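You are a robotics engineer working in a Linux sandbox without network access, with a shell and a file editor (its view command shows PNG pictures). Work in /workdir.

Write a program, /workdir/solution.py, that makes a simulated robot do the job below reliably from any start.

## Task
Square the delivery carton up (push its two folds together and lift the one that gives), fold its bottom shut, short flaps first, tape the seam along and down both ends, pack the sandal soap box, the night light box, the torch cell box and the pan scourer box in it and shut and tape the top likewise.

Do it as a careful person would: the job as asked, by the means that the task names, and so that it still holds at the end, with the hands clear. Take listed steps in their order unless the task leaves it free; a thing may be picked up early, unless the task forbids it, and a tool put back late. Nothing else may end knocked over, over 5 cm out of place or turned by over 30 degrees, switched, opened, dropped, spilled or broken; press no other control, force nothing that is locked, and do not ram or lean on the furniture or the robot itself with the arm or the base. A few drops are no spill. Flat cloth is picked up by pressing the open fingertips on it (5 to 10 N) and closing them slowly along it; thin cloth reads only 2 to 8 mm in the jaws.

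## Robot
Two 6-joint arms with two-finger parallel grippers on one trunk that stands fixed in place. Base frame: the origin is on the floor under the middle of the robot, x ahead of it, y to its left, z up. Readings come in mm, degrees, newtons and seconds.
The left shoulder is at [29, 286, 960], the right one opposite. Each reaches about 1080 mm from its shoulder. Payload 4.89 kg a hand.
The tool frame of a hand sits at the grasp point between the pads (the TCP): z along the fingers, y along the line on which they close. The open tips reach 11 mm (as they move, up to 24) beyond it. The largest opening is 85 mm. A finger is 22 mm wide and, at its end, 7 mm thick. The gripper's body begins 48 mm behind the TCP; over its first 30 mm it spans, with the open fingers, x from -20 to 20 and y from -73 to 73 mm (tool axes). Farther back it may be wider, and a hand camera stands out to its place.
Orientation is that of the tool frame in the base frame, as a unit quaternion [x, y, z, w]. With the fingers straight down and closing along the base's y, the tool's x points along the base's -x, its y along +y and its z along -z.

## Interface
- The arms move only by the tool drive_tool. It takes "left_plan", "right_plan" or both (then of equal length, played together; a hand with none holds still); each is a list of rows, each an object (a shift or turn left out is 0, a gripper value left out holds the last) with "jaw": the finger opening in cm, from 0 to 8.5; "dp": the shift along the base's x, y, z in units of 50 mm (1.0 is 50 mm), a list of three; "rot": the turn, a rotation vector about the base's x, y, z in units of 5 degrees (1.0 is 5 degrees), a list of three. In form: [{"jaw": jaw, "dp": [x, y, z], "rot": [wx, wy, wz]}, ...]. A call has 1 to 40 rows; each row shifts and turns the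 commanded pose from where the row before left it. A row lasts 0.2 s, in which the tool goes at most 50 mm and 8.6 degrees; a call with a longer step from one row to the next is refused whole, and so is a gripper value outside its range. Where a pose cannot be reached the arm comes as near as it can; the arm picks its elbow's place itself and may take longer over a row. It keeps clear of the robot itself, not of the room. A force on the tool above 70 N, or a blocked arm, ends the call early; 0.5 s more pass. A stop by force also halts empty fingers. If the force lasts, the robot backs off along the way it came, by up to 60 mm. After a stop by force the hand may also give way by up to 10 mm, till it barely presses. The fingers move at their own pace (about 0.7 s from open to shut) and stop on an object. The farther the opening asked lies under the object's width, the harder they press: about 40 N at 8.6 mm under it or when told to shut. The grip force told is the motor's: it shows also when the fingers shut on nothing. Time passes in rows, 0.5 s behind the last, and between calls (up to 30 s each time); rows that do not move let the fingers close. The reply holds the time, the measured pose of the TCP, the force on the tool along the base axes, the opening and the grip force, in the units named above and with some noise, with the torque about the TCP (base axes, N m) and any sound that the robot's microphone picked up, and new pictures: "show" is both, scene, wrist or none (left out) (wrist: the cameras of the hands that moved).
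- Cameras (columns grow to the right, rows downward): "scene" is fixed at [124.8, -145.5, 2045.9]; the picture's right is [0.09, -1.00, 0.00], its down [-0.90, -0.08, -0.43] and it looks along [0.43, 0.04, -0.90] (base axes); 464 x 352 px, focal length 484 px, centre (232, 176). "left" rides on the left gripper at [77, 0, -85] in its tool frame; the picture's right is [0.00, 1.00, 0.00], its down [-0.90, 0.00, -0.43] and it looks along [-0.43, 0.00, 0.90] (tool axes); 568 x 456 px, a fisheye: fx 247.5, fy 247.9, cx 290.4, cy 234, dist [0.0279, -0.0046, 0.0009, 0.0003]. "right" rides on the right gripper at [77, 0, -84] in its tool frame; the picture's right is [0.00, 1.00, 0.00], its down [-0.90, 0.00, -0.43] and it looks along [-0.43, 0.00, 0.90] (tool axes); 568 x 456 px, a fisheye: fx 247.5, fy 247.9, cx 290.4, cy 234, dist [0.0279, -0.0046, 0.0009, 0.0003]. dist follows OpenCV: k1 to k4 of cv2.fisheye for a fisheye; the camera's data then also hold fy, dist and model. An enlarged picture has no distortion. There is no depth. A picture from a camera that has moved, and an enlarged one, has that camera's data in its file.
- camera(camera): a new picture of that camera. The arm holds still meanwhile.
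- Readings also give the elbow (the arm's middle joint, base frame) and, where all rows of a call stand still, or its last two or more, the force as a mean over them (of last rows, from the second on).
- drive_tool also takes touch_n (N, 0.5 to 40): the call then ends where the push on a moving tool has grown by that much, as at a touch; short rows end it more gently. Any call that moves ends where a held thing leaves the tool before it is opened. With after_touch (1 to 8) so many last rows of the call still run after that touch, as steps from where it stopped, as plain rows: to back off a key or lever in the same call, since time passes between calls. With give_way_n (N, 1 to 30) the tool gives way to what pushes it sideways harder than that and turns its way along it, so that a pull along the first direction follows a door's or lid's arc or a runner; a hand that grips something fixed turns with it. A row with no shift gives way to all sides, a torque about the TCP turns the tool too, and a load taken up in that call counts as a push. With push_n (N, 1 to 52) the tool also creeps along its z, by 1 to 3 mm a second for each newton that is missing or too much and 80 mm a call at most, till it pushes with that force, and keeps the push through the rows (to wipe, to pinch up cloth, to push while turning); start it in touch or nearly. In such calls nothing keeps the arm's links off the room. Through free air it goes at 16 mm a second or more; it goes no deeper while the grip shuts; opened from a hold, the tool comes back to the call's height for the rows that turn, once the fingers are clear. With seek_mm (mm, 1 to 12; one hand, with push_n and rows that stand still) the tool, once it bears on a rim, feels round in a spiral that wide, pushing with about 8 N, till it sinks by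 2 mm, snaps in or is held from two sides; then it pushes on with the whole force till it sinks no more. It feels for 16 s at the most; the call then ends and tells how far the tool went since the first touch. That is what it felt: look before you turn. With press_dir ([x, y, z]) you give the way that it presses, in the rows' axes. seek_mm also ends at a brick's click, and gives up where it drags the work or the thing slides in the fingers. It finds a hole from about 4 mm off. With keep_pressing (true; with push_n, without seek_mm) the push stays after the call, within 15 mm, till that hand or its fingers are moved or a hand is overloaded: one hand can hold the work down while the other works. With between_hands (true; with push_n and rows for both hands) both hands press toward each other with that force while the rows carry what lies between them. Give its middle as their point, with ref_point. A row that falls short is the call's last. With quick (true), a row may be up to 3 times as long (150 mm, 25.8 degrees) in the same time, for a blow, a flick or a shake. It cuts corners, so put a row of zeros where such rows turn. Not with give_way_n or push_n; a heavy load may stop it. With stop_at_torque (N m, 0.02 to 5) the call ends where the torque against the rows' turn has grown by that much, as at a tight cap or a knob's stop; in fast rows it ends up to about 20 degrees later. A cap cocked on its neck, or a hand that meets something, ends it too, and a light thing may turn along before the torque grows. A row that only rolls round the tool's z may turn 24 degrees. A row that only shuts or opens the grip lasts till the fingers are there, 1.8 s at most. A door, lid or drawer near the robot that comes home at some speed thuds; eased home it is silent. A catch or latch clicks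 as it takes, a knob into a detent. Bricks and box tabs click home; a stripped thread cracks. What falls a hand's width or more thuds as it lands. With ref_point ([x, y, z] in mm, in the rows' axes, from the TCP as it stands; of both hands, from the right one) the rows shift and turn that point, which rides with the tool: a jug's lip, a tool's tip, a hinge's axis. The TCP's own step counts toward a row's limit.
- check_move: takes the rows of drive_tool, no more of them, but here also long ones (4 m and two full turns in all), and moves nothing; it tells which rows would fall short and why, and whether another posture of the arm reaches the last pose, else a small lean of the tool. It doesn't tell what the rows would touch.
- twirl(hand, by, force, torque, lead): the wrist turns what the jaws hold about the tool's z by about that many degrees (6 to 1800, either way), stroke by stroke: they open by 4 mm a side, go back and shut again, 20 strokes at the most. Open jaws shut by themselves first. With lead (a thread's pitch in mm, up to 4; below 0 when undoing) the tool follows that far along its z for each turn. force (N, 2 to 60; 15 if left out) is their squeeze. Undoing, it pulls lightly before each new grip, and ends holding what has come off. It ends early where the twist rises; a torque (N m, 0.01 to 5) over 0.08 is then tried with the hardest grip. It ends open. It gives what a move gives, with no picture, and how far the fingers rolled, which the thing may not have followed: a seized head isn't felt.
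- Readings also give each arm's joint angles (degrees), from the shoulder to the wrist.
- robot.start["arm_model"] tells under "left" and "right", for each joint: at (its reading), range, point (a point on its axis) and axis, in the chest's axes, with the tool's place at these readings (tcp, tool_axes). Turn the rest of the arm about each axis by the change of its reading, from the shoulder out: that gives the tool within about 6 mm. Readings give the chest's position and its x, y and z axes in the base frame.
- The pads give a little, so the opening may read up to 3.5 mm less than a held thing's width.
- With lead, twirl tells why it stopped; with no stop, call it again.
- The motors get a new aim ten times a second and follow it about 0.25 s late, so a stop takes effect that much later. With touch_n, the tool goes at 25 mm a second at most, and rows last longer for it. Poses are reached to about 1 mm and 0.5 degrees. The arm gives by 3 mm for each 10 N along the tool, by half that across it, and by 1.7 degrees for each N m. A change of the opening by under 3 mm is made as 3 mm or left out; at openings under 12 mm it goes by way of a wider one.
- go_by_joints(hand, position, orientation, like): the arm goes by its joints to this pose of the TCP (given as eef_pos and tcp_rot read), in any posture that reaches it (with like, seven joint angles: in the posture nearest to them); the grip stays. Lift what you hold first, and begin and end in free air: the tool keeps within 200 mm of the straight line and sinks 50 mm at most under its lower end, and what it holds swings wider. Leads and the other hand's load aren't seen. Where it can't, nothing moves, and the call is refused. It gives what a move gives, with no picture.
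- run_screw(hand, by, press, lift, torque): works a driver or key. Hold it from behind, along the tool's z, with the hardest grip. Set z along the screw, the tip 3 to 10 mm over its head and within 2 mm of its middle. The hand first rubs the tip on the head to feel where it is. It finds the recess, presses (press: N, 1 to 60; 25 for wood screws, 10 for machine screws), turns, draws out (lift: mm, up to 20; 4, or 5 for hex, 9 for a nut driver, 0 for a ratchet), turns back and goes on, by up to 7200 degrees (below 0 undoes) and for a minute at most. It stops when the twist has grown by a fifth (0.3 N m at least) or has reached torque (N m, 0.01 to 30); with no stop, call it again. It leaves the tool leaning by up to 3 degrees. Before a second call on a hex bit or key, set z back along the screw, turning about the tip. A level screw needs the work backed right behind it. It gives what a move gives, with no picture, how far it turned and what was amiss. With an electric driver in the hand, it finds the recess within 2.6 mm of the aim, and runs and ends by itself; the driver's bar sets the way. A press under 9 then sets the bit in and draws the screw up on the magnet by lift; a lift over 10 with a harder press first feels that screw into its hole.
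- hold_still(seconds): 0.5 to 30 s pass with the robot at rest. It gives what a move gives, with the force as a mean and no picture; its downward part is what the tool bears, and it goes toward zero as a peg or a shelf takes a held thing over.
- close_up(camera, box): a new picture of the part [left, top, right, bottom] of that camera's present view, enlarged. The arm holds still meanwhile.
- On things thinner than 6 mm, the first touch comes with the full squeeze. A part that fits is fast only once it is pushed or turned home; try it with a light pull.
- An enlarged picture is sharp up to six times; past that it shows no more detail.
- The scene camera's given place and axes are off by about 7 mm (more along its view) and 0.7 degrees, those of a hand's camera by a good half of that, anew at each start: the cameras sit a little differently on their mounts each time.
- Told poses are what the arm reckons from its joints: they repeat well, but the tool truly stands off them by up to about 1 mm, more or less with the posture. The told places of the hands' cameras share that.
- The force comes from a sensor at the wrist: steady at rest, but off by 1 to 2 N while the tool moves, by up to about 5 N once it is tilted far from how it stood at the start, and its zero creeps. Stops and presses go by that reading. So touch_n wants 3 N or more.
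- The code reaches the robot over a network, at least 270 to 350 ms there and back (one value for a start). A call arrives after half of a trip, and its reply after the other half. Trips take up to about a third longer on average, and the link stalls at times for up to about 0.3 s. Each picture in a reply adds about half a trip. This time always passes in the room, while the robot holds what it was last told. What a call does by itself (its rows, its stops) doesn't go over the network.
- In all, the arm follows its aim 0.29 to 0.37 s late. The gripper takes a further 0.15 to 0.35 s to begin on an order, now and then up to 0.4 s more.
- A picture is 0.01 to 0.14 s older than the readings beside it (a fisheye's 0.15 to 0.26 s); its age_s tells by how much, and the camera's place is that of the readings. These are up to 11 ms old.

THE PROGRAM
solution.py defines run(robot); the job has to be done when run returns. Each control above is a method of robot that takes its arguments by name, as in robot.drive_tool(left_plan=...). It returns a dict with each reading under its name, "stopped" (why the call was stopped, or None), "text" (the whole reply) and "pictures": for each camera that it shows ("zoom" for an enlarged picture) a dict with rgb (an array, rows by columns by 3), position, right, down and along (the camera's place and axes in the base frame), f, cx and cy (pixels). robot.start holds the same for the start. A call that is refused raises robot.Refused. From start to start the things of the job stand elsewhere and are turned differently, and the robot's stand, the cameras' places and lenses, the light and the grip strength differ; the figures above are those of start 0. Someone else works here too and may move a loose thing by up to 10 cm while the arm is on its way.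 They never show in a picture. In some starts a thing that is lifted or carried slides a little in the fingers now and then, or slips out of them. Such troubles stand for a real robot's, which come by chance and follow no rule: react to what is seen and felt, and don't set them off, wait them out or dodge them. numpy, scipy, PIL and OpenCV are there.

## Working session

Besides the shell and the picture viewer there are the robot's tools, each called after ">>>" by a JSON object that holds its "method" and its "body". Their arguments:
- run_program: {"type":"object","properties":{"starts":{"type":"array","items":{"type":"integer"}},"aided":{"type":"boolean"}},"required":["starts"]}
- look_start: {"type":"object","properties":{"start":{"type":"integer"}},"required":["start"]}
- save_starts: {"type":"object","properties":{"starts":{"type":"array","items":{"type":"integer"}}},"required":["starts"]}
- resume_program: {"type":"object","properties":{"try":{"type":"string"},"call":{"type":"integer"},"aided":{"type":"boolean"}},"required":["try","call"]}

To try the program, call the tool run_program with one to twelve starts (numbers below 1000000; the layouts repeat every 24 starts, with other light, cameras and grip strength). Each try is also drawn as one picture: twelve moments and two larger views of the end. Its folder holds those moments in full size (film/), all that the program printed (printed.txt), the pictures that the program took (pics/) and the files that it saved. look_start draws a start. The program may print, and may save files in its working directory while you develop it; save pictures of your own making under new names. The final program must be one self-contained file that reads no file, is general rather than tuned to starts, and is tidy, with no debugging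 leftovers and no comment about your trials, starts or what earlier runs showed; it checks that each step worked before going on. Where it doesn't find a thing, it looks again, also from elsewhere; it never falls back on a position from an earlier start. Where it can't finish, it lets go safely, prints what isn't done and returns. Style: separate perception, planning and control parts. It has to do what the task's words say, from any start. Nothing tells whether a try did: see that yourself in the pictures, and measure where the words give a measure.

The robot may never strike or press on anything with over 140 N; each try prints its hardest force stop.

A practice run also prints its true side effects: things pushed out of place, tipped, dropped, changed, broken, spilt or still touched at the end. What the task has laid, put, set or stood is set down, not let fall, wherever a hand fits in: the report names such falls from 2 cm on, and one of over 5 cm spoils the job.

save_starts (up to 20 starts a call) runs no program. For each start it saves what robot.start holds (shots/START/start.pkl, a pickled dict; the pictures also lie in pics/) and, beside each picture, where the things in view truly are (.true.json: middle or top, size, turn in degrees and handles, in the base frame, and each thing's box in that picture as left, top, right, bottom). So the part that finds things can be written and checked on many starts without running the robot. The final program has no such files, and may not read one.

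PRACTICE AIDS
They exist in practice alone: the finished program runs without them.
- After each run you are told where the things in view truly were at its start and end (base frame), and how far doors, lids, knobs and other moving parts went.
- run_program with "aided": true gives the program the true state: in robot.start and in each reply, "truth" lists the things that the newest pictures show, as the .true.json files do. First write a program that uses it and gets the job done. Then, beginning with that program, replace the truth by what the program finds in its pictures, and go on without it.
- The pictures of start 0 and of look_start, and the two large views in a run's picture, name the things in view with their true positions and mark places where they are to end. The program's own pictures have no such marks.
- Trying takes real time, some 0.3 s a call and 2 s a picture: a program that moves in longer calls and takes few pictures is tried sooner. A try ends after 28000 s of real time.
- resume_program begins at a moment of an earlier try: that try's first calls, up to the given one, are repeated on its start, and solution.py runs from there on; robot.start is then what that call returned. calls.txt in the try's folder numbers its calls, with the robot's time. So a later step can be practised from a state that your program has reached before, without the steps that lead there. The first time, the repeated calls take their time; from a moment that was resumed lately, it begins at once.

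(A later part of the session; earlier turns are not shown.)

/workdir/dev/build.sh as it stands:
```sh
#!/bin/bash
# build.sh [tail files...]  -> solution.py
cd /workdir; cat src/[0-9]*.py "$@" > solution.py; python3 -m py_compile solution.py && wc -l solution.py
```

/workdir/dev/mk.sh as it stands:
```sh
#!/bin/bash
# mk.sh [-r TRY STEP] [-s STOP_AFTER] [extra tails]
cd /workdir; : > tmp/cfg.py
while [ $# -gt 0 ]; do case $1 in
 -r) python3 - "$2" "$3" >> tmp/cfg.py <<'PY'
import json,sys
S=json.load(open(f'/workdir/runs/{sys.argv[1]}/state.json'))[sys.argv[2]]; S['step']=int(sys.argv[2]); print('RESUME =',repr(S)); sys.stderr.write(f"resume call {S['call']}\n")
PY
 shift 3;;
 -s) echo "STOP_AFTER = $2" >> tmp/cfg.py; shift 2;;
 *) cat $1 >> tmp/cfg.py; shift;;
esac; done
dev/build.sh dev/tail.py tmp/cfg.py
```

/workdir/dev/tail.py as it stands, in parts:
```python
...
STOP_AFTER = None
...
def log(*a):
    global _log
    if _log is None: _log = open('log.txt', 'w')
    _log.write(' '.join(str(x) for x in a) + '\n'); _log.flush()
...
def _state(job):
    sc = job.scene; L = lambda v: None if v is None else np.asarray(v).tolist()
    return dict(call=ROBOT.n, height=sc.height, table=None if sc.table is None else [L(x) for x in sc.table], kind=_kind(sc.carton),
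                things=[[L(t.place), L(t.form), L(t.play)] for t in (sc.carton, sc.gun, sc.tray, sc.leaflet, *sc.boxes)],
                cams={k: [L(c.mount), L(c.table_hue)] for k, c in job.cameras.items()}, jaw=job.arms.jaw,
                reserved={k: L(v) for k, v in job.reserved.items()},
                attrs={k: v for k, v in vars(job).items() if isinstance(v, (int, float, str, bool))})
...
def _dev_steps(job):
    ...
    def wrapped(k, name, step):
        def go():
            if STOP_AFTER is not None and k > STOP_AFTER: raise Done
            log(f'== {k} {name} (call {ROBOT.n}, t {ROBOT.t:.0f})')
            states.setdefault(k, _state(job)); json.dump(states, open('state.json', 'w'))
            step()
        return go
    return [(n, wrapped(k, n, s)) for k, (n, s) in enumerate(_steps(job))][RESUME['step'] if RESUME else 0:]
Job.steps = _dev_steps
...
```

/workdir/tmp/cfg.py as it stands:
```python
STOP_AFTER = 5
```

```bash
cd /workdir && sed -n '/== 3/,$p' runs/030_start1/log.txt | cut -c1-200
```

```text
== 3 square the carton up (call 16, t 44)
  17 t48 travel:1480 r14 L[513.1 -30.5 890.5] F[ 0.2  0.  -0.3] w60/0 R[ 512.9 -442.8  890.3] F[0.1 0.  0. ] w60/0 
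  18 cam left
  19 cam right
    locate carton [ 514.1 -161.   -90.1] share 0.98 moved 0.8 spread [0.4 0.4 0.1] TRUE [ 514. -161.  742.  -90.]
    confirm True [ 514.1 -161.   -90.1] []
  20 t55 square_up:1636 r12 L[513.6 -31.7 760.9] F[0.3 0.6 0.1] w60/0 R[ 513.9 -440.7  768.1] F[0.2 0.7 0.6] w60/0 
  21 t60 square_up:1639 r20 L[513.8 -31.5 760.5] F[ 0.  14.8  0.8] w60/1 R[ 515.  -418.1  811.5] F[  0.5 -11.7   1.3] w60/0 
  22 t69 square_up:1640 r40 L[513.7 -28.7 761.5] F[1.4 2.8 0. ] w60/0 R[ 514.1 -296.   910.7] F[ 0.8 -2.6  8.6] w61/2 
  23 t72 square_up:1640 r6 L[513.8 -27.8 761.5] F[2.  3.5 2.1] w60/0 R[ 514.2 -269.4  911.9] F[ 0.9 -1.5 10.2] w61/2 
  24 t75 square_up:1642 r14 L[513.5  30.8 931. ] F[ 2.   0.5 -0.8] w60/0 
  25 t80 square_up:1643 r20 R[ 514.8 -171.3  872.1] F[ 1.3 -5.9 12.6] w61/2 
  26 t101 square_up:1644 r0 L[513.6  30.7 930.9] F[ 2.2  0.6 -0.9] w60/0 R[ 514.6 -170.   872. ] F[ 1.7 -2.7 12.3] w61/2 
  27 t103 square_up:1645 r21 R[ 513.6 -192.7  885.6] F[ 0.8 -0.1  0.4] w60/0 stopped in row 3 (right hand): the held thing left the tool; the commanded pose is now the
  28 t107 square_up:1645 r19 R[ 514.4 -325.3  982.2] F[ 0.1 -0.3 -0.5] w60/0 
  29 t111 travel:1480 r10 L[ 360.1 -119.8 1019.1] F[ 0.7  0.1 -0.5] w85/0 R[ 459.8 -218.8 1063.5] F[-0.2 -0.3  0.6] w85/0 
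  30 cam left
  31 cam right
    locate carton [ 513.1 -165.6  -89.9   89.5] share 0.94 moved 1.8 spread [0.3 0.4 0.2 0.2] TRUE [ 513. -166.  742.  -90.]
== 4 stand the carton up (call 31, t 111)
    place for carton [ 563.1 -165.6  -50. ]
  32 t119 travel:1480 r18 L[510.1  17.1 935.4] F[1.  0.3 0.1] w70/0 R[ 512.2 -350.7  929.3] F[-1.5  0.5  1.1] w70/0 
  33 cam left
  34 cam right
    locate carton [ 513.  -166.   -89.9   89.2] share 0.86 moved 0.5 spread [0.4 0.4 0.2 0.3] TRUE [ 513. -166.  742.  -90.]
    confirm True [ 513.1 -165.8  -89.9] [89.5]
  35 t123 carry:1682 r7 L[510.4 -12.5 825.3] F[ 1.3  0.5 -0.1] w70/0 R[ 511.6 -320.1  818.2] F[-1.3 -0.2  0.9] w70/0 
  36 t125 carry:1684 r5 L[510.5 -31.3 824.9] F[ 1.3  0.7 -0.3] w70/0 R[ 511.3 -301.   818.1] F[-1.8  0.3  0.6] w70/0 
  37 t127 carry:1685 r7 L[510.9 -34.1 824.8] F[ 1.  18.9  0.4] w72/3 R[ 511.9 -297.   818. ] F[ -1.9 -18.3   1.1] w72/5 
  38 t136 carry:1689 r40 L[487.2 -57.3 918.2] F[-5.6 16.6  0.6] w71/3 R[ 638.7 -272.2  916.9] F[  9.  -14.3   0.2] w72/5 
  39 t138 carry:1689 r3 L[485.7 -61.4 917.4] F[-4.5 14.9  0.7] w71/3 R[ 649.  -267.3  916.8] F[  9.9 -12.5   0. ] w72/5 
  40 t140 carry:1690 r7 L[486.  -61.6 868.6] F[-4.8 15.9  4.6] w72/4 R[ 649.4 -267.1  868.5] F[  8.9 -13.4   2.7] w72/5 
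  41 t142 carry:1691 r6 L[478.1 -51.9 867.9] F[5.8 1.8 1.2] w70/0 R[ 655.5 -274.7  866.9] F[-1.3  0.   0.4] w70/0 stopped in row 4 (left hand): the held thing left the tool; the commanded pose is now 
  42 t144 carry:1691 r3 L[470.8 -43.9 868.3] F[5.7 1.7 0.8] w70/0 R[ 663.  -283.7  866.2] F[-1.4 -0.4  1.7] w70/0 
  43 t145 carry:1692 r5 L[451.3 -20.2 978.1] F[5.6 2.2 0.4] w70/0 R[ 682.3 -306.7  976.9] F[-1.5 -0.6 -0.2] w70/0 
  44 t154 travel:1480 r36 L[ 409.2 -120.7 1092.3] F[ 0.4  0.2 -0.2] w85/0 R[ 518.1 -319.5 1091.2] F[-1.6 -0.2  0.6] w85/0 
  45 cam left
  46 cam right
    locate carton [ 564.6 -164.9  -50.     0.5    0.3   -0.4    0.4] share 0.91 moved 1.6 spread [0.4 0.4 0.2 0.7 0.7 0.5 0.5] TRUE [ 505. -215.  866.  -50.]
== 5 fold the bottom shut (call 46, t 154)
  47 t161 travel:1480 r26 L[ 459.4  -39.3 1078.7] F[ 0.2  0.  -0.4] w0/23 R[ 669.5 -290.4 1079. ] F[ 0.  -0.3  0.6] w0/18 
  48 cam left
  49 cam right
    locate carton [ 564.3 -164.5  -49.8    1.3    0.5   -0.3    0.3] share 0.92 moved 0.7 spread [0.5 0.5 0.2 3.4 3.2 0.7 0.7] TRUE [ 505. -215.  866.  -50.]
    confirm True [ 564.4 -164.7  -50. ] [ 0.7  0.2 -0.4  0.3]
  50 t167 shut_flaps:1737 r7 L[474.5 -56.3 988.7] F[ 0.1 -0.1  0.4] w0/23 R[ 654.8 -272.7  989.2] F[-0.2 -0.2  0.8] w0/17 
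  51 t174 shut_flaps:1737 r24 L[ 523.6 -115.   928.6] F[-0.3  0.9  5.6] w0/21 R[ 606.4 -213.6  927.9] F[-1.  -0.9  4.9] w0/21 
  52 t177 shut_flaps:1739 r11 L[ 513.4 -103.2  897.4] F[ 1.8 -2.3  2.9] w0/21 R[ 616.7 -226.5  897. ] F[-1.9  2.   2. ] w0/21 
  53 t190 shut_flaps:1740 r0 L[ 512.4 -102.2  896.6] F[ 1.9 -1.9  1.4] w0/21 R[ 616.9 -226.8  896.7] F[-2.6  2.6  0.7] w0/21 
  54 t194 shut_flaps:1741 r15 L[ 500.9  -88.5 1077.4] F[ 0.1 -0.1 -0.9] w0/23 R[ 628.6 -240.3 1078. ] F[ 0.1 -0.2  0. ] w0/17 
  55 t197 travel:1480 r9 L[ 549.7 -149.9 1135.5] F[ 0.   0.3 -0.4] w85/0 R[ 410.7 -209.2 1081.2] F[-0.6 -0.2  0.1] w85/0 
  56 cam left
  57 cam right
    locate carton [ 569.3 -169.5  -50.    90.    90.    -1.     0.5] share 0.86 moved 6.9 spread [0.4 0.4 0.2 4.  4.  0.5 0.6] TRUE [ 510. -220.  866.  -50.]
  58 t201 travel:1480 r8 L[ 631.3  -57.7 1079.5] F[ 0.4  0.5 -0.1] w0/23 R[ 508.3 -281.8 1079.3] F[-0.9  0.   0. ] w0/17 
  59 cam left
  60 cam right
    locate carton [ 568.9 -170.2  -50.1   90.    90.    -1.    -0. ] share 0.87 moved 1.0 spread [0.3 0.4 0.2 4.  4.  0.6 0.7] TRUE [ 510. -220.  866.  -50.]
    confirm True [ 569.  -169.9  -50.1] [90.  90.  -0.7  0.1]
  61 t208 shut_flaps:1745 r8 L[666.  -87.5 980. ] F[0.4 0.2 0.1] w0/23 R[ 471.8 -252.3  979.1] F[-1.1 -0.3  1.5] w0/18 
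  62 t212 shut_flaps:1745 r15 L[ 610.3 -125.9  991.6] F[ 5.3  4.9 -0.4] w0/22 R[ 527.8 -212.8  990.6] F[-6.7 -5.2  0.4] w0/17 
  63 t215 shut_flaps:1748 r12 L[ 580.6 -145.4  944.3] F[2.3 1.1 6.5] w0/21 R[ 557.  -193.7  944.2] F[-5.7  0.1 13.6] w0/21 
  64 t224 shut_flaps:1749 r0 L[ 580.7 -145.4  944.3] F[2.3 1.2 6.6] w0/21 R[ 557.  -193.7  944.2] F[-5.7  0.2 13.7] w0/21 
  65 t228 shut_flaps:1750 r12 L[ 594.9  -81.5 1073.2] F[ 0.6  0.  -0.5] w0/23 R[ 542.9 -258.6 1073.2] F[-0.4 -0.3  0.1] w0/18 
  66 t230 travel:1480 r8 L[ 514.3 -115.5 1121.2] F[ 0.8  0.4 -0.3] w85/0 R[ 415.2 -214.1 1076.7] F[-0.9  0.2  0.4] w85/0 
  67 cam left
  68 cam right
    locate carton [ 573.4 -169.8  -42.    90.    90.    52.9   62.1] share 0.77 moved 16.7 spread [0.4 0.4 0.2 4.  4.  2.4 2.3] TRUE [ 522. -229.  866.  -42.]
STOPPED
```

```bash
cd /workdir && sed -n '/== 3/,$p' runs/030_start7/log.txt | grep -E 'locate|confirm|square_up|==' | cut -c1-200; ls runs/030_start1/pics
```

```text
== 3 square the carton up (call 16, t 43)
    locate carton [ 470.7 -167.4  -69.5] share 0.99 moved 1.2 spread [0.4 0.4 0.2] TRUE [ 471. -167.  742.  -70.]
    confirm True [ 470.7 -167.4  -69.5] []
  20 t55 square_up:1636 r12 L[424.6 -45.  761. ] F[-0.2 -0.6 -0.9] w60/0 R[ 568.7 -428.6  767.8] F[ 0.6  0.  -0.4] w60/0 
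  21 t60 square_up:1639 r20 L[424.5 -45.4 760.9] F[-4.1 11.4  2.8] w61/1 R[ 560.8 -406.5  812.1] F[ 3.  -9.   0.6] w60/0 
  22 t69 square_up:1640 r40 L[423.7 -42.4 761.8] F[ 0.1 -1.1  1. ] w60/0 R[ 518.6 -293.2  910.4] F[ 1.4 -3.1  7.2] w61/2 
  23 t72 square_up:1640 r6 L[423.1 -41.4 761.9] F[0.  1.  1.5] w61/1 R[ 509.2 -268.1  911.8] F[ 0.9 -1.4  9.2] w61/3 
  24 t75 square_up:1642 r14 L[402.7  13.7 931.3] F[-0.4 -1.6 -1.1] w60/0 
  25 t80 square_up:1643 r20 R[ 474.8 -175.8  872.2] F[ 3.1 -5.3 12.5] w61/2 
  26 t101 square_up:1644 r0 L[402.7  13.6 931.1] F[-0.3 -1.7 -1. ] w60/0 R[ 474.6 -174.8  871.9] F[ 2.5 -2.4 12.7] w62/2 
  27 t102 square_up:1645 r21 R[ 481.2 -195.8  885.4] F[ 0.7 -0.3  0.7] w60/0 stopped in row 3 (right hand): the held thing left the tool; the commanded pose is now the
  28 t107 square_up:1645 r19 R[ 527.4 -321.1  982.5] F[ 0.5  0.5 -0.9] w60/0 
    locate carton [ 473.3 -173.2  -69.9   89.8] share 0.86 moved 3.5 spread [0.3 0.5 0.2 0.3] TRUE [ 473. -172.  742.  -70.]
== 4 stand the carton up (call 31, t 111)
    locate carton [ 472.9 -172.6  -69.8   89.3] share 0.91 moved 0.8 spread [0.4 0.4 0.3 0.4] TRUE [ 473. -172.  742.  -70.]
    confirm True [ 473.2 -173.   -69.9] [89.7]
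    locate carton [ 473.3 -172.8  -40.    -0.5    1.1   -0.4    0.5] share 0.80 moved 0.3 spread [0.4 0.4 0.2 0.8 0.6 0.6 0.5] TRUE [ 424. -232.  866.  -40.]
== 5 fold the bottom shut (call 46, t 148)
    locate carton [ 472.9 -172.9  -39.9   -0.7    1.6    0.3    0.4] share 0.89 moved 0.7 spread [0.5 0.5 0.2 3.2 2.8 0.7 0.7] TRUE [ 424. -232.  866.  -40.]
    confirm True [ 473.2 -172.8  -40. ] [-0.4  1.1 -0.1  0.5]
    locate carton [ 473.7 -173.5  -39.9   90.    90.    -0.7    0.7] share 0.76 moved 0.9 spread [0.4 0.5 0.2 4.  4.  0.6 0.6] TRUE [ 424. -233.  866.  -40.]
    locate carton [ 473.7 -173.7  -39.4   90.    90.    -0.9    0. ] share 0.83 moved 1.0 spread [0.4 0.4 0.2 4.  4.  0.6 0.7] TRUE [ 424. -233.  866.  -40.]
    confirm True [ 473.8 -173.6  -39.7] [90.  90.  -0.8  0.5]
    locate carton [ 474.3 -170.3  -46.6   90.    90.    52.9   53.3] share 0.77 moved 14.1 spread [0.4 0.4 0.2 4.  4.  1.2 1.3] TRUE [ 418. -222.  866.  -46.]
000_left.json
000_left.png
000_right.json
000_right.png
000_scene.json
000_scene.png
003_left.json
003_left.png
004_right.json
004_right.png
007_left.json
007_left.png
008_right.json
008_right.png
012_left.json
012_left.png
013_right.json
013_right.png
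014_scene.json
014_scene.png
024_left.json
024_left.png
025_right.json
025_right.png
041_left.json
041_left.png
042_right.json
042_right.png
045_left.json
045_left.png
046_right.json
046_right.png
061_left.json
061_left.png
062_right.json
062_right.png
064_left.json
064_left.png
065_right.json
065_right.png
075_left.json
075_left.png
076_right.json
076_right.png
079_left.json
079_left.png
080_right.json
080_right.png
089_left.json
089_left.png
090_right.json
090_right.png
```

```bash
cd /workdir && python3 - <<'E'
p='dev/tail.py'; s=open(p).read()
s=s.replace("""            if STOP_AFTER is not None and k > STOP_AFTER: raise Done
            log(f'== {k} {name} (call {ROBOT.n}, t {ROBOT.t:.0f})')
            states.setdefault(k, _state(job)); json.dump(states, open('state.json', 'w'))
""","""            states.setdefault(k, _state(job)); json.dump(states, open('state.json', 'w'))
            if STOP_AFTER is not None and k > STOP_AFTER: raise Done
            log(f'== {k} {name} (call {ROBOT.n}, t {ROBOT.t:.0f})')
""")
open(p,'w').write(s)
E
dev/mk.sh -r 030_start1 5 -s 6
```

```text
2033 solution.pyresume call 46
```

>>> {"method": "resume_program", "body": {"try": "runs/030_start1", "call": 46, "aided": true}}

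```text
start 1: the program ran to its end; ended at 659 s after 164 calls; force stops 0; side effects: tape gun is still touched; picture: runs/031_start1/film.png
truly, at the start (base frame, mm): delivery carton middle [514.0, -161.0, 742.0], turned -90.0 degrees; sandal soap box middle [696.0, 161.0, 760.0], turned 111.0 degrees; delivery carton inside top [469.0, -161.0, 818.0], turned -90.0 degrees; night light box middle [624.0, 129.0, 762.0], turned 106.0 degrees; torch cell box middle [547.0, 112.0, 758.0], turned 110.0 degrees; pan scourer box middle [476.0, 80.0, 763.0], turned 105.0 degrees; picking tray middle [586.0, 121.0, 747.0], turned 108.0 degrees; delivery carton back top flap middle [602.0, -311.0, 751.0], turned to 0.0 degrees (shut 90.0, open 0.0); carton leaflet middle [856.0, -277.0, 873.0], turned -94.0 degrees; delivery carton back wall middle [514.0, -311.0, 751.0], turned to 178.0 degrees (shut 90.0, open 0.0); delivery carton front top flap middle [603.0, -161.0, 742.0], turned to 0.0 degrees (shut 90.0, open 0.0); delivery carton left top flap middle [599.0, -126.0, 748.0], turned to 0.0 degrees (shut 90.0, open 0.0); delivery carton back bottom flap middle [425.0, -311.0, 751.0], turned to 0.0 degrees (shut 90.0, open 0.0); delivery carton left wall middle [514.0, -126.0, 748.0], turned to 2.0 degrees (shut 90.0, open 0.0); red tape gun middle [490.0, -603.0, 769.0], turned 25.0 degrees; delivery carton front bottom flap middle [425.0, -161.0, 742.0], turned to 0.0 degrees (shut 90.0, open 0.0)
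truly, at the end (base frame, mm): delivery carton middle [521.0, -245.0, 866.0], turned -33.0 degrees; sandal soap box middle [696.0, 161.0, 760.0], turned 111.0 degrees; delivery carton inside top [563.0, -181.0, 911.0], turned -33.0 degrees; night light box middle [624.0, 129.0, 762.0], turned 106.0 degrees; torch cell box middle [547.0, 112.0, 758.0], turned 110.0 degrees; pan scourer box middle [476.0, 80.0, 763.0], turned 105.0 degrees; red tape gun middle [394.0, -577.0, 1138.0], turned 180.0 degrees; delivery carton front bottom flap middle [542.0, -213.0, 917.0], turned to 90.4 degrees (shut 90.0, open 0.0)
truly, parts that move: delivery carton back top flap turns from 90 (shut) to 0 (open) degrees: 0 at the start, -1.7 to 2.5 on the way, 1.8 at the end; delivery carton back wall turns from 90 (shut) to 0 (open) degrees: 178 at the start, 45 to 178 on the way, 87.6 at the end; delivery carton front top flap turns from 90 (shut) to 0 (open) degrees: 0 at the start, 0 to 3 on the way, 0.4 at the end; delivery carton left top flap turns from 90 (shut) to 0 (open) degrees: 0 at the start, 0 to 0 on the way, -0 at the end; delivery carton back bottom flap turns from 90 (shut) to 0 (open) degrees: 0 at the start, 0 to 90.3 on the way, 90.3 at the end; delivery carton left wall turns from 90 (shut) to 0 (open) degrees: 2 at the start, 2 to 135 on the way, 92.4 at the end; delivery carton front bottom flap turns from 90 (shut) to 0 (open) degrees: 0 at the start, 0 to 90.5 on the way, 90.4 at the end; delivery carton left bottom flap turns from 90 (shut) to 0 (open) degrees: 0 at the start, 0 to 145.5 on the way, 91.2 at the end
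Could not tape the bottom: the tape is missing on the seam and the left end
Could not tape the bottom: the tape is missing on the seam and the left end
Could not tape the bottom: stopped in row 26 (right hand): the arm was blocked; the commanded pose is now the measured one
Not done: tape the bottom; lay the carton on its side; set the carton on its bottom; open the top; pack the torch cell box; pack the night light box; pack the sandal soap
```

```bash
cd /workdir && sed -n '/== 5/,/== 6/p' runs/031_start1/log.txt | grep -E 'locate|shut' | cut -c1-200;  awk '/== 6/{n++} n==1' runs/031_start1/log.txt | cut -c1-190
```

```text
== 5 fold the bottom shut (call 46, t 0)
    locate carton [ 564.3 -164.5  -49.8    0.5    0.3   -0.3    0.3] share 0.91 moved 0.8 spread [0.5 0.5 0.2 4.  3.2 0.7 0.7] TRUE [ 505. -215.  866.  -50.]
  50 t167 shut_flaps:1737 r7 L[473.  -57.2 989.6] F[ 0.3 -0.1  0.1] w0/23 R[ 654.4 -272.8  988.9] F[-0.1  0.   0.8] w0/17 
  51 t174 shut_flaps:1737 r24 L[ 522.7 -115.8  928. ] F[-0.4  1.1  3.9] w0/21 R[ 606.  -214.   928.4] F[-0.1 -0.7  5.2] w0/21 
  52 t177 shut_flaps:1739 r11 L[ 511.9 -102.8  898. ] F[ 1.6 -1.1  3. ] w0/21 R[ 616.2 -226.2  897.1] F[-2.3  2.1  2.7] w0/21 
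  53 t190 shut_flaps:1740 r0 L[ 511.6 -102.5  897.5] F[ 1.2 -1.4  2.2] w0/21 R[ 616.6 -226.7  896.8] F[-2.   2.   1.9] w0/21 
  54 t194 shut_flaps:1741 r15 L[ 500.9  -89.4 1078.3] F[ 0.2  0.1 -0.9] w0/23 R[ 627.7 -240.3 1077.6] F[ 0.  -0.1  0.4] w0/17 
    locate carton [ 560.4 -159.3  -50.3   90.    90.    -0.9    0.5] share 0.89 moved 7.2 spread [0.4 0.4 0.2 4.  4.  0.6 0.6] TRUE [ 501. -210.  866.  -50.]
    locate carton [ 560.2 -160.   -50.3   90.    90.    -1.    -0. ] share 0.87 moved 0.8 spread [0.3 0.4 0.2 4.  4.  0.6 0.7] TRUE [ 501. -210.  866.  -50.]
  61 t208 shut_flaps:1745 r8 L[656.8 -77.5 979.7] F[0.3 0.1 0.2] w0/22 R[ 463.7 -241.9  979.3] F[-1.1 -0.2  1.2] w0/24 
  62 t212 shut_flaps:1745 r15 L[ 601.3 -115.8  991. ] F[ 5.2  5.1 -0.1] w0/22 R[ 519.7 -203.6  991.1] F[-6.2 -5.8  0.3] w0/24 
  63 t215 shut_flaps:1748 r12 L[ 571.9 -135.1  944.2] F[3.8 1.8 6.9] w0/21 R[ 549.  -184.2  944.4] F[-4.6 -1.8 13. ] w0/21 
  64 t224 shut_flaps:1749 r0 L[ 571.8 -135.1  944.2] F[3.6 1.9 6.9] w0/21 R[ 549.  -184.2  944.4] F[-4.5 -1.6 13.2] w0/21 
  65 t228 shut_flaps:1750 r12 L[ 586.   -70.7 1073. ] F[ 0.6  0.1 -0.6] w0/23 R[ 534.2 -248.4 1073.5] F[-0.3 -0.2  0.1] w0/24 
    locate carton [ 563.9 -159.9  -40.7   90.    90.    52.8   64. ] share 0.77 moved 18.4 spread [0.4 0.4 0.2 4.  4.  2.5 1.6] TRUE [ 514. -220.  866.  -41.]
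== 6 tape the bottom (call 68, t 230)
  69 t241 travel:1480 r40 L[ 476.3  279.7 1172.1] F[ 0.2 -0.2 -0.4] w85/0 R[ 464.  -586.4  888.9] F[-0.7  0.5  0.9] w50/0 
  70 t244 travel:1480 r10 L[ 429.9  329.9 1180.2] F[ 0.   0.  -0.2] w85/0 R[ 426.3 -651.7  857.2] F[0.  0.2 0.3] w50/0 
  71 cam right
    locate tape gun [ 412.5 -658.    25.6] share 0.63 moved 0.8 spread [0.7 0.5 0.3] TRUE [ 412. -658.  769.   25.]
    confirm True [ 412.5 -658.    25.6] []
  72 t250 pick_gun:1758 r9 R[ 448.6 -640.4  772.7] F[0.5 0.2 1.1] w50/0 
  73 t252 pick_gun:1760 r3 R[ 448.5 -640.6  772.8] F[-1.8 -0.5  3.5] w22/30 
  74 t255 pick_gun:1766 r10 R[ 448.2 -641.   881.8] F[-0.5  0.4 -4.2] w22/31 
  75 cam right
    gun in hand (array([ 2. , -0.4, -2.1]), array([ 0.1, -1.1, -0.3]))
      handle seen [ 410.2 -658.7  881.8] true [412.0, -658.0, 879.0]
  76 t265 travel:1480 r40 L[ 430.   329.9 1180.2] F[0.3 0.2 0. ] w85/0 R[ 531.2 -425.2 1159.7] F[ 0.3  0.8 -3.6] w22/30 
  77 t272 travel:1480 r24 L[ 430.3  329.9 1180. ] F[ 0.3  0.3 -0.1] w85/0 R[ 377.1   -3.1 1186.7] F[ 0.   0.5 -3.8] w22/30 
  78 t273 lay_tape:1833 r0 L[ 430.3  329.9 1180.1] F[ 0.1  0.  -0.2] w85/0 R[ 377.1   -3.3 1186.8] F[ 0.   0.4 -4.1] w22/30 
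  79 t281 travel:1480 r33 L[ 504.1 -108.2 1043.2] F[ 0.4  0.4 -0.5] w85/0 R[ 751.2 -324.  1112.7] F[-1.  -0.3 -4.1] w22/31 
  80 cam left
  81 cam right
    locate carton [ 561.7 -158.5  -40.8   90.    90.    51.6   52.7] share 0.79 moved 2.7 spread [0.5 0.4 0.2 4.  4.  1.7 0.7] TRUE [ 514. -220.  866.  -41.]
    confirm True [ 563.1 -159.4  -40.8] [90.  90.  51.8 52.9]
  82 cam right
    gun in hand (array([ 0.6,  0.3, -0.4]), array([ 0. , -0.7,  0. ]))
      handle seen [ 759.8 -331.4 1153.7] true [762.0, -328.0, 1151.0]
  83 t287 lay_tape:1839 r14 L[ 504.  -109.1  938. ] F[-0.1  0.   9.4] w87/4 
  84 t289 lay_tape:1840 r4 L[ 504.  -109.2  934.5] F[ 0.   0.2 10.7] w87/5 
  85 t290 lay_tape:1840 r4 L[ 504.  -109.3  931.4] F[ 1.4 -0.2 11.9] w88/6 
  86 t292 lay_tape:1840 r4 L[ 504.2 -109.3  929.8] F[ 1.9 -2.2 15.1] w88/6 
  87 t294 lay_tape:1840 r3 L[ 504.1 -109.3  929.7] F[ 0.9 -1.6 19.2] w88/6 
  88 t297 lay_tape:1841 r9 R[ 742.  -316.5 1043. ] F[-1.  -0.5 -2.9] w22/30 
  89 t300 new:1979 r10 R[ 713.3 -291.9 1046.5] F[ 3.6 -3.3 -3.5] w22/31 
      roller at [113.7   0.  126.7] lean -15 want 7 felt 5.3 offset [0. 0. 0.]
  90 t302 new:1979 r4 R[ 712.  -291.  1046.9] F[ 3.7 -4.2 -2.9] w22/30 
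      roller at [113.7   0.  126.7] lean -15 want 7 felt 6.0 offset [-1.9  0.   0. ]
  91 t305 new:1979 r13 R[ 711.3 -291.1 1098.3] F[ 3.5 -3.4 -4.8] w22/31 heard: rip, rip 
      roller at [113.7   0.  178.7] lean -15 want 7 felt 5.3 offset [-1.9  0.   0. ]
  92 t307 new:1979 r4 R[ 710.4 -290.  1099.1] F[ 4.6 -4.5 -3.4] w22/31 
      roller at [113.7   0.  178.7] lean -15 want 7 felt 6.9 offset [-3.9  0.   0. ]
  93 t310 new:1979 r10 R[ 709.6 -289.2 1105.4] F[ 2.3 -3.2 -2.1] w22/31 heard: rip 
      roller at [113.7   0.  178.7] lean -15 want 8 felt 0.8 offset [-3.9  0.   0. ]
  94 t312 new:1979 r4 R[ 709.8 -289.5 1105.2] F[ 4.5 -3.7  5.3] w22/31 
      roller at [113.7   0.  178.7] lean -15 want 8 felt 8.2 offset [-3.9  0.  -3. ]
  95 t317 new:1979 r19 R[ 646.7 -234.9 1121.6] F[13.  -4.2 15.4] w33/30 
      roller at [ 50.    0.  178.7] lean -8 want 9 felt 18.4 offset [-3.9  0.  -3. ]
  96 t319 new:1979 r5 R[ 646.8 -233.9 1122. ] F[12.  -3.9 11.1] w33/30 
      roller at [ 50.    0.  178.7] lean -8 want 9 felt 14.1 offset [-3.9  0.   0.5]
  97 t320 new:1979 r4 R[ 647.1 -233.4 1122.3] F[10.3 -3.9  6.8] w34/30 
      roller at [ 50.    0.  178.7] lean -8 want 9 felt 9.8 offset [-3.9  0.   2.5]
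  98 t325 new:1979 r18 R[ 584.7 -182.1 1124.6] F[-0.7  0.   3.4] w22/31 heard: snap 
      roller at [  0.    0.  178.7] lean 0 want 9 felt 6.6 offset [-3.9  0.   2.5]
  99 t327 new:1979 r4 R[ 585.2 -182.2 1124.5] F[-0.2 -0.3  5.4] w22/31 
      roller at [  0.    0.  178.7] lean 0 want 9 felt 8.6 offset [-3.9  0.   1.6]
  100 t329 lay_tape:1846 r10 L[ 501.4 -107.2  961.7] F[ 0.1  0.2 -0.9] w85/0 stopped in row 4 (left hand): the held thing left the tool; the commanded pose is now the 
  101 t331 lay_tape:1846 r7 L[ 465.1  -75.4 1042.8] F[ 0.2  0.  -0.9] w85/0 
  102 t336 travel:1480 r17 L[ 429.9  329.9 1179.4] F[ 0.2 -0.1 -0.3] w85/0 R[ 585.4 -182.3 1124.6] F[-1.7  0.1 -2.1] w22/30 
  103 t344 new:1979 r34 R[ 469.4  -81.3 1113.7] F[0.2 0.  4.1] w22/31 
      roller at [-50.    0.  178.7] lean 30 want 9 felt 7.8 offset [-3.9  0.   1.6]
  104 t350 new:1979 r28 R[ 382.2   -5.1 1072. ] F[1.2 0.5 2. ] w22/31 
      roller at [-101.7    0.   178.7] lean 52 want 9 felt 6.1 offset [-3.9  0.   1.6]
  105 t352 new:1979 r4 R[ 382.    -4.8 1070.9] F[-0.3  1.1  5.8] w22/31 
      roller at [-101.7    0.   178.7] lean 52 want 9 felt 9.9 offset [-3.9  0.  -1. ]
  106 t358 travel:1480 r23 L[ 648.8 -159.1 1015.4] F[ 0.9  0.6 -0.8] w20/0 R[ 382.2   -5.  1070.7] F[-0.3  0.6  5.2] w22/31 
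  107 t361 lay_tape:1855 r10 L[ 648.7 -158.9  945.2] F[1.1 0.2 1.2] w20/0 
  108 t362 lay_tape:1856 r4 L[ 648.7 -158.9  944.9] F[0.2 0.7 8.9] w20/0 
  109 t364 lay_tape:1856 r4 L[ 648.9 -158.9  944.7] F[-1.2  1.3 17.7] w20/1 
  110 t366 lay_tape:1856 r3 L[ 649.1 -158.6  944.5] F[-1.9  1.7 21.4] w20/2 
  111 t369 new:1979 r9 R[ 371.8    4.2 1071.3] F[-0.6  0.7 -2.5] w22/31 
      roller at [-113.7    0.   178.7] lean 52 want 9 felt 1.6 offset [-3.9  0.  -1. ]
  112 t370 new:1979 r4 R[ 372.5    3.1 1071.1] F[-2.5  2.4  1.7] w22/31 
      roller at [-113.7    0.   178.7] lean 52 want 9 felt 6.4 offset [-1.9  0.  -2.9]
  113 t372 new:1979 r4 R[ 372.4    3.  1071. ] F[-4.   3.8  3.9] w22/31 
      roller at [-113.7    0.   178.7] lean 52 want 9 felt 9.4 offset [-1.2  0.  -3.6]
  114 t375 new:1979 r7 R[ 372.8    2.2 1071.7] F[-5.7  5.4  5.1] w22/31 
      roller at [-113.7    0.   178.7] lean 52 want 8.5 felt 7.6 offset [-1.2  0.  -3.6]
  115 t379 new:1979 r19 R[ 375.7    1.1 1015.2] F[-0.2  0.3 -2.9] w22/31 
      roller at [-113.7    0.   126.7] lean 52 want 8.5 felt 0.1 offset [-1.2  0.  -3.6]
  116 t381 new:1979 r5 R[ 379.5   -1.7 1015.3] F[-0.8  0.8 -3.7] w22/31 
      roller at [-113.7    0.   126.7] lean 52 want 8.5 felt 0.9 offset [ 3.8  0.  -3.6]
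  117 t383 new:1979 r5 R[ 381.1   -4.1 1015.6] F[-4.6  3.7 -2.1] w22/31 
      roller at [-113.7    0.   126.7] lean 52 want 8.5 felt 5.6 offset [ 8.8  0.  -3.6]
  118 t385 new:1979 r4 R[ 382.1   -5.5 1016.1] F[-5.7  5.  -1.6] w22/30 
      roller at [-113.7    0.   126.7] lean 52 want 8.5 felt 7.3 offset [10.7  0.  -3.6]
  119 t391 new:1979 r25 R[ 447.   -60.  1060.1] F[-7.4  7.5  3.6] w24/31 
      roller at [-113.7    0.   126.7] lean 24 want 8 felt 10.2 offset [10.7  0.  -3.6]
  120 t394 lay_tape:1860 r11 R[ 393.6  -15.1 1156.1] F[-0.6  0.3 -4. ] w22/31 
  121 t397 lay_tape:1861 r7 L[ 649.2 -158.5 1023.9] F[ 1.2  0.3 -0.8] w20/0 
  122 t406 travel:1480 r40 L[ 558.6  213.5 1171.1] F[ 0.2 -0.3 -0.4] w20/0 R[ 451.1 -638.7 1050.2] F[-0.2  0.8 -3.9] w22/31 
  123 t408 travel:1480 r8 L[ 430.5  329.6 1179.6] F[ 0.1 -0.1 -0.2] w20/0 R[ 451.1 -638.2  880. ] F[-1.1 -0.4 -3.3] w22/31 
  124 cam right
    gun in hand None
  125 t412 put_gun:1786 r8 R[ 450.8 -639.7  794. ] F[-0.8  0.2 -3.4] w22/31 
  126 t415 put_gun:1787 r12 R[ 450.5 -640.2  770.1] F[-0.3 -0.6 -3. ] w22/30 stopped in row 12 (right hand): the force on the tool changed by as much as was asked; the
  127 t417 release:1469 r3 R[ 450.7 -639.4  769.9] F[-0.4 -0.2  0.2] w50/0 
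  128 t420 put_gun:1790 r7 R[ 428.6 -650.7  860.8] F[-0.6  0.2 -0.1] w50/0 
  129 t424 travel:1480 r15 L[ 499.5 -104.9 1140.1] F[ 0.5  0.2 -0.3] w85/0 R[ 624.3 -313.  1096.1] F[-1.8 -0.8  0.9] w85/0 
  130 cam left
  131 cam right
    locate carton [ 561.2 -169.3  -36.8   90.    90.    90.    90. ] share 0.79 moved 16.3 spread [0.5 0.4 0.3 4.  4.  8.  8. ] TRUE [ 518. -233.  866.  -37.]
PRINT Could not tape the bottom: the tape is missing on the seam and the left end
  132 t427 back_off:1563 r4 L[ 499.8 -104.6 1160.2] F[ 0.1  0.3 -0.8] w85/0 R[ 624.  -313.  1116.3] F[-1.6 -0.4  0.3] w85/0 
  133 t429 back_off:1563 r5 L[ 498.5 -104.6 1179.7] F[0.2 0.1 0. ] w85/0 R[ 620.  -312.  1131.2] F[-4.4 -0.4 -1.8] w85/0 stopped in row 3 (right hand): the arm was blocked (hand on something
```

View /workdir/runs/031_start1/film.png

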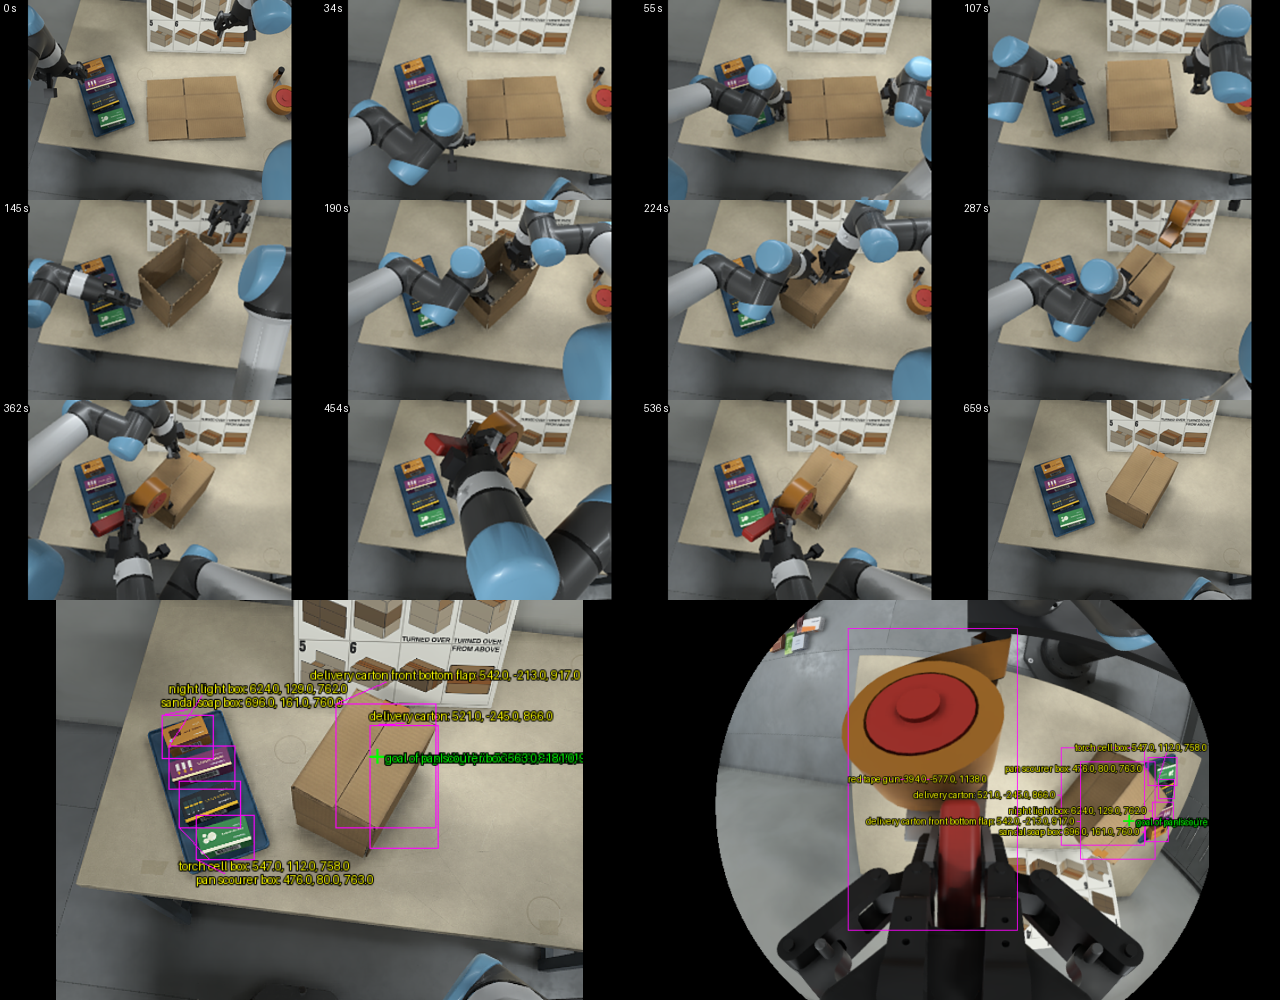

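```bash
cd /workdir && awk '/== 6/{n++} n>=2' runs/031_start1/log.txt | cut -c1-170 | grep -v 'cam ' | sed -n '1,60p'; grep -A12 -- '--- 133' runs/031_start1/texts.txt | cut -c1-400 | head -30; tail -8 runs/031_start1/log.txt | cut -c1-250
```

```text
== 6 tape the bottom (call 133, t 429)
  134 t433 travel:1480 r15 L[ 431.1  329.3 1179.9] F[-0.3  0.  -0.5] w85/0 R[ 426.4 -651.6  857.2] F[-0.8  0.3  1.2] w50/0 
    locate tape gun [ 415.1 -657.7   26.2] share 0.61 moved 3.5 spread [0.7 0.5 0.3] TRUE [ 415. -658.  769.   25.]
    confirm True [ 415.1 -657.7   26.2] []
  136 t439 pick_gun:1758 r9 R[ 451.7 -639.6  772.1] F[-0.7  1.2  1.4] w50/0 
  137 t441 pick_gun:1760 r3 R[ 451.6 -639.7  772.3] F[-0.6 -0.7  0.6] w22/31 
  138 t444 pick_gun:1766 r10 R[ 450.9 -639.5  882. ] F[-0.9  0.1 -3.9] w22/30 
    gun in hand (array([ 2.9, -0.5, -2.5]), array([ 0.1, -0.8, -0.5]))
      handle seen [ 412.2 -658.2  882.4] true [414.0, -658.0, 879.0]
  140 t454 travel:1480 r40 L[ 430.8  329.6 1179.9] F[ 0.   0.4 -0.4] w85/0 R[ 427.3  -69.9 1307.9] F[ 0.2  0.2 -3.6] w22/31 
  141 t457 travel:1480 r11 L[ 430.8  329.7 1179.8] F[-0.1  0.3  0. ] w85/0 R[ 366.1  -25.1 1184.1] F[-0.3  0.7 -3.3] w22/31 
  142 t459 lay_tape:1833 r0 L[ 430.9  329.7 1179.8] F[ 0.1  0.2 -0.1] w85/0 R[ 366.1  -25.1 1184.1] F[-0.3  0.6 -3.3] w22/31 
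  143 t466 travel:1480 r33 L[ 498.1 -122.1 1043.2] F[ 0.2  0.2 -0.5] w85/0 R[ 758.9 -319.4 1113. ] F[-2.  -0.3 -3.5] w22/31 
    locate carton [ 561.4 -168.8  -36.6   90.    90.    90.    90.4] share 0.71 moved 0.7 spread [0.5 0.4 0.3 4.  4.  8.  7.8] TRUE [ 518. -233.  866.  -37.]
    confirm True [ 561.3 -169.   -36.7] [90.  90.  90.  90.2]
    gun in hand (array([ 0. ,  0.3, -0.7]), array([-0. , -0.9,  0. ]))
      handle seen [ 767.5 -326.8 1154.5] true [770.0, -323.0, 1152.0]
  147 t472 lay_tape:1839 r14 L[ 498.2 -122.6  932.7] F[-0.1 -0.1 -0.1] w85/0 
  148 t474 lay_tape:1840 r4 L[ 498.  -122.5  932.1] F[-0.9  1.   8.1] w86/0 
  149 t476 lay_tape:1840 r4 L[ 497.9 -122.6  931.8] F[-1.5  1.5 15.7] w86/0 
  150 t478 lay_tape:1840 r3 L[ 497.9 -122.6  931.7] F[-1.8  1.9 19.7] w86/1 
  151 t480 lay_tape:1841 r9 R[ 751.  -313.2 1042.9] F[-2.  -0.2 -2.9] w22/30 
  152 t484 new:1979 r10 R[ 720.5 -290.5 1045.7] F[ 3.9 -3.6 -3. ] w22/31 
      roller at [113.7   0.  126.7] lean -15 want 7 felt 6.8 offset [0. 0. 0.]
  153 t487 new:1979 r13 R[ 719.7 -291.  1097.2] F[ 3.1 -4.3 -3.8] w22/31 heard: rip, rip 
      roller at [113.7   0.  178.7] lean -15 want 7 felt 6.5 offset [0. 0. 0.]
  154 t490 new:1979 r10 R[ 719.7 -290.1 1104.1] F[ 0.4 -2.1 -2.3] w22/30 heard: rip 
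      roller at [113.7   0.  178.7] lean -15 want 8 felt 0.6 offset [0. 0. 0.]
  155 t492 new:1979 r5 R[ 720.2 -290.3 1103.8] F[ 2.3 -3.9  4.4] w22/30 
      roller at [113.7   0.  178.7] lean -15 want 8 felt 7.3 offset [-0.   0.  -3.1]
  156 t497 new:1979 r19 R[ 653.6 -240.6 1120.2] F[12.6 -3.8 16.5] w33/30 
      roller at [ 50.    0.  178.7] lean -8 want 9 felt 19.4 offset [-0.   0.  -3.1]
  157 t499 new:1979 r5 R[ 653.  -240.6 1120.8] F[10.6 -3.3  8.1] w33/29 
      roller at [ 50.    0.  178.7] lean -8 want 9 felt 11.0 offset [0.  0.  0.8]
  158 t501 new:1979 r4 R[ 653.  -240.5 1120.8] F[10.6 -3.4  8.1] w33/29 
      roller at [ 50.    0.  178.7] lean -8 want 9 felt 11.0 offset [0.  0.  1.6]
  159 t502 new:1979 r4 R[ 653.5 -239.8 1121.5] F[10.2 -2.9  7.5] w33/29 
      roller at [ 50.    0.  178.7] lean -8 want 9 felt 10.4 offset [0.  0.  2.4]
  160 t504 new:1979 r4 R[ 653.5 -239.8 1121.5] F[10.2 -2.8  7.3] w33/30 
      roller at [ 50.    0.  178.7] lean -8 want 9 felt 10.2 offset [0.  0.  2.9]
  161 t506 new:1979 r4 R[ 653.2 -239.7 1121.6] F[10.  -2.2  5.7] w33/30 
      roller at [ 50.    0.  178.7] lean -8 want 9 felt 8.6 offset [0.  0.  3.4]
  162 t511 new:1979 r18 R[ 588.1 -192.  1122.8] F[-0.7 -0.2  0.3] w22/31 heard: snap 
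      roller at [  0.    0.  178.7] lean 0 want 9 felt 3.3 offset [0.  0.  3.4]
  163 t512 new:1979 r4 R[ 588.6 -191.9 1122.7] F[-1.  -0.2  4.9] w22/31 
      roller at [  0.    0.  178.7] lean 0 want 9 felt 7.9 offset [0.  0.  1.3]
  164 t515 lay_tape:1846 r10 L[ 458.   -92.1 1042.6] F[ 0.2 -0.3 -0.8] w85/0 
  165 t520 travel:1480 r17 L[ 429.9  330.  1179.2] F[ 0.   0.1 -0.3] w85/0 R[ 589.  -192.  1122.7] F[-1.7 -0.1  4.9] w22/30 
  166 t528 new:1979 r34 R[ 466.4 -100.6 1114. ] F[ 0.  -0.8  3.1] w22/30 
      roller at [-50.    0.  178.7] lean 30 want 9 felt 6.3 offset [0.  0.  1.3]
  167 t530 new:1979 r4 R[ 466.2 -100.7 1113.9] F[-0.3 -0.1  5.2] w22/31 
      roller at [-50.    0.  178.7] lean 30 want 9 felt 8.4 offset [-0.   0.  -0.2]
  168 t536 new:1979 r28 R[ 373.7  -30.6 1071.3] F[0.4 0.5 3.9] w22/31 
      roller at [-101.7    0.   178.7] lean 52 want 9 felt 7.2 offset [-0.   0.  -0.2]
  169 t538 new:1979 r4 R[ 373.2  -30.7 1070.9] F[-0.6  1.2  6.2] w22/31 
      roller at [-101.7    0.   178.7] lean 52 want 9 felt 9.5 offset [-0.   0.  -1.8]
  170 t544 travel:1480 r23 L[ 647.1 -162.7 1014.5] F[ 0.8  0.7 -0.8] w20/0 R[ 373.3  -31.  1070.4] F[-0.8 -0.2  4.6] w22/31 
  171 t547 lay_tape:1855 r10 L[ 646.4 -162.7  945. ] F[0.9 0.3 0.5] w20/0 
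  172 t549 lay_tape:1856 r4 L[ 646.3 -162.7  944.7] F[0.5 0.8 8.4] w20/0 
  173 t551 lay_tape:1856 r4 L[ 646.4 -162.6  944.5] F[-0.7  1.2 15.3] w20/1 
--- 133 ['stopped', 'text', 'time_s', 'the right wrist leant on something, up to 74 N', 'chest position', 'chest axes', 'hardest press of base, trunk or arm so far', 'stops so far', 'stopped in row 3 (right hand)', 'truth', 'pictures']
time_s: 429.3
left_eef_pos: [498.5, -104.6, 1179.7]
left_tcp_rot: [0.333, 0.894, -0.104, 0.28]
left_ft_force: [0.2, 0.1, 0.0]
left_moment: [0.05, 0.06, -0.03]
left_width: 85.3
left_finger_force: 0.1
left_joint angles: [38.2, 8.4, 0.0, 90.3, 133.5, 88.5, -2.2]
left_elbow: [103.8, 376.2, 1380.1]
right_eef_pos: [620.0, -312.0, 1131.2]
right_tcp_rot: [0.865, 0.396, -0.135, -0.279]
right_ft_force: [-4.4, -0.4, -1.8]
  205 t641 travel:1480 r40 L[ 430.1  329.5 1179.6] F[ 0.5  0.2 -0.2] w85/0 R[ 414.4  -85.7 1310.2] F[-0.7 -0.4 -4.1] w22/31 
  206 t645 travel:1480 r11 L[ 430.   329.4 1179.7] F[ 0.   0.2 -0.7] w85/0 R[ 355.4  -45.6 1187.3] F[-0.8  0.3 -3. ] w22/31 
  207 t646 lay_tape:1833 r0 L[ 430.   329.4 1179.7] F[ 0.2  0.1 -0.6] w85/0 R[ 355.4  -45.6 1187.3] F[-0.8  0.4 -2.9] w22/31 
  208 t652 travel:1480 r34 L[ 541.8   50.9 1105.3] F[-0.5 -0.1 -0.6] w85/0 R[ 762.2 -306.3 1181.9] F[-2.8 -0.1 -3.2] w22/31 stopped in row 26 (right hand): the arm was blocked; the commanded pose is now the measure
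PRINT Could not tape the bottom: stopped in row 26 (right hand): the arm was blocked; the commanded pose is now the measured one
  209 t654 back_off:1563 r4 L[ 541.6   50.9 1115.1] F[-0.3  0.3 -0.5] w85/0 R[ 748.  -302.6 1180.7] F[-2.9 -0.4 -3.1] w22/30 stopped in row 2 (right hand): the arm was blocked (hand on something outside); the comman
  210 t658 travel:1480 r14 L[ 430.3  330.1 1180.1] F[ 0.3  0.2 -0.6] w85/0 R[ 429.9 -559.9 1180.3] F[-0.8  0.4 -3.8] w22/31 
PRINT Not done: tape the bottom; lay the carton on its side; set the carton on its bottom; open the top; pack the torch cell box; pack the night light box; pack the sandal soap box; pack the pan scourer box; fold the top shut; tape the top; put the t
```

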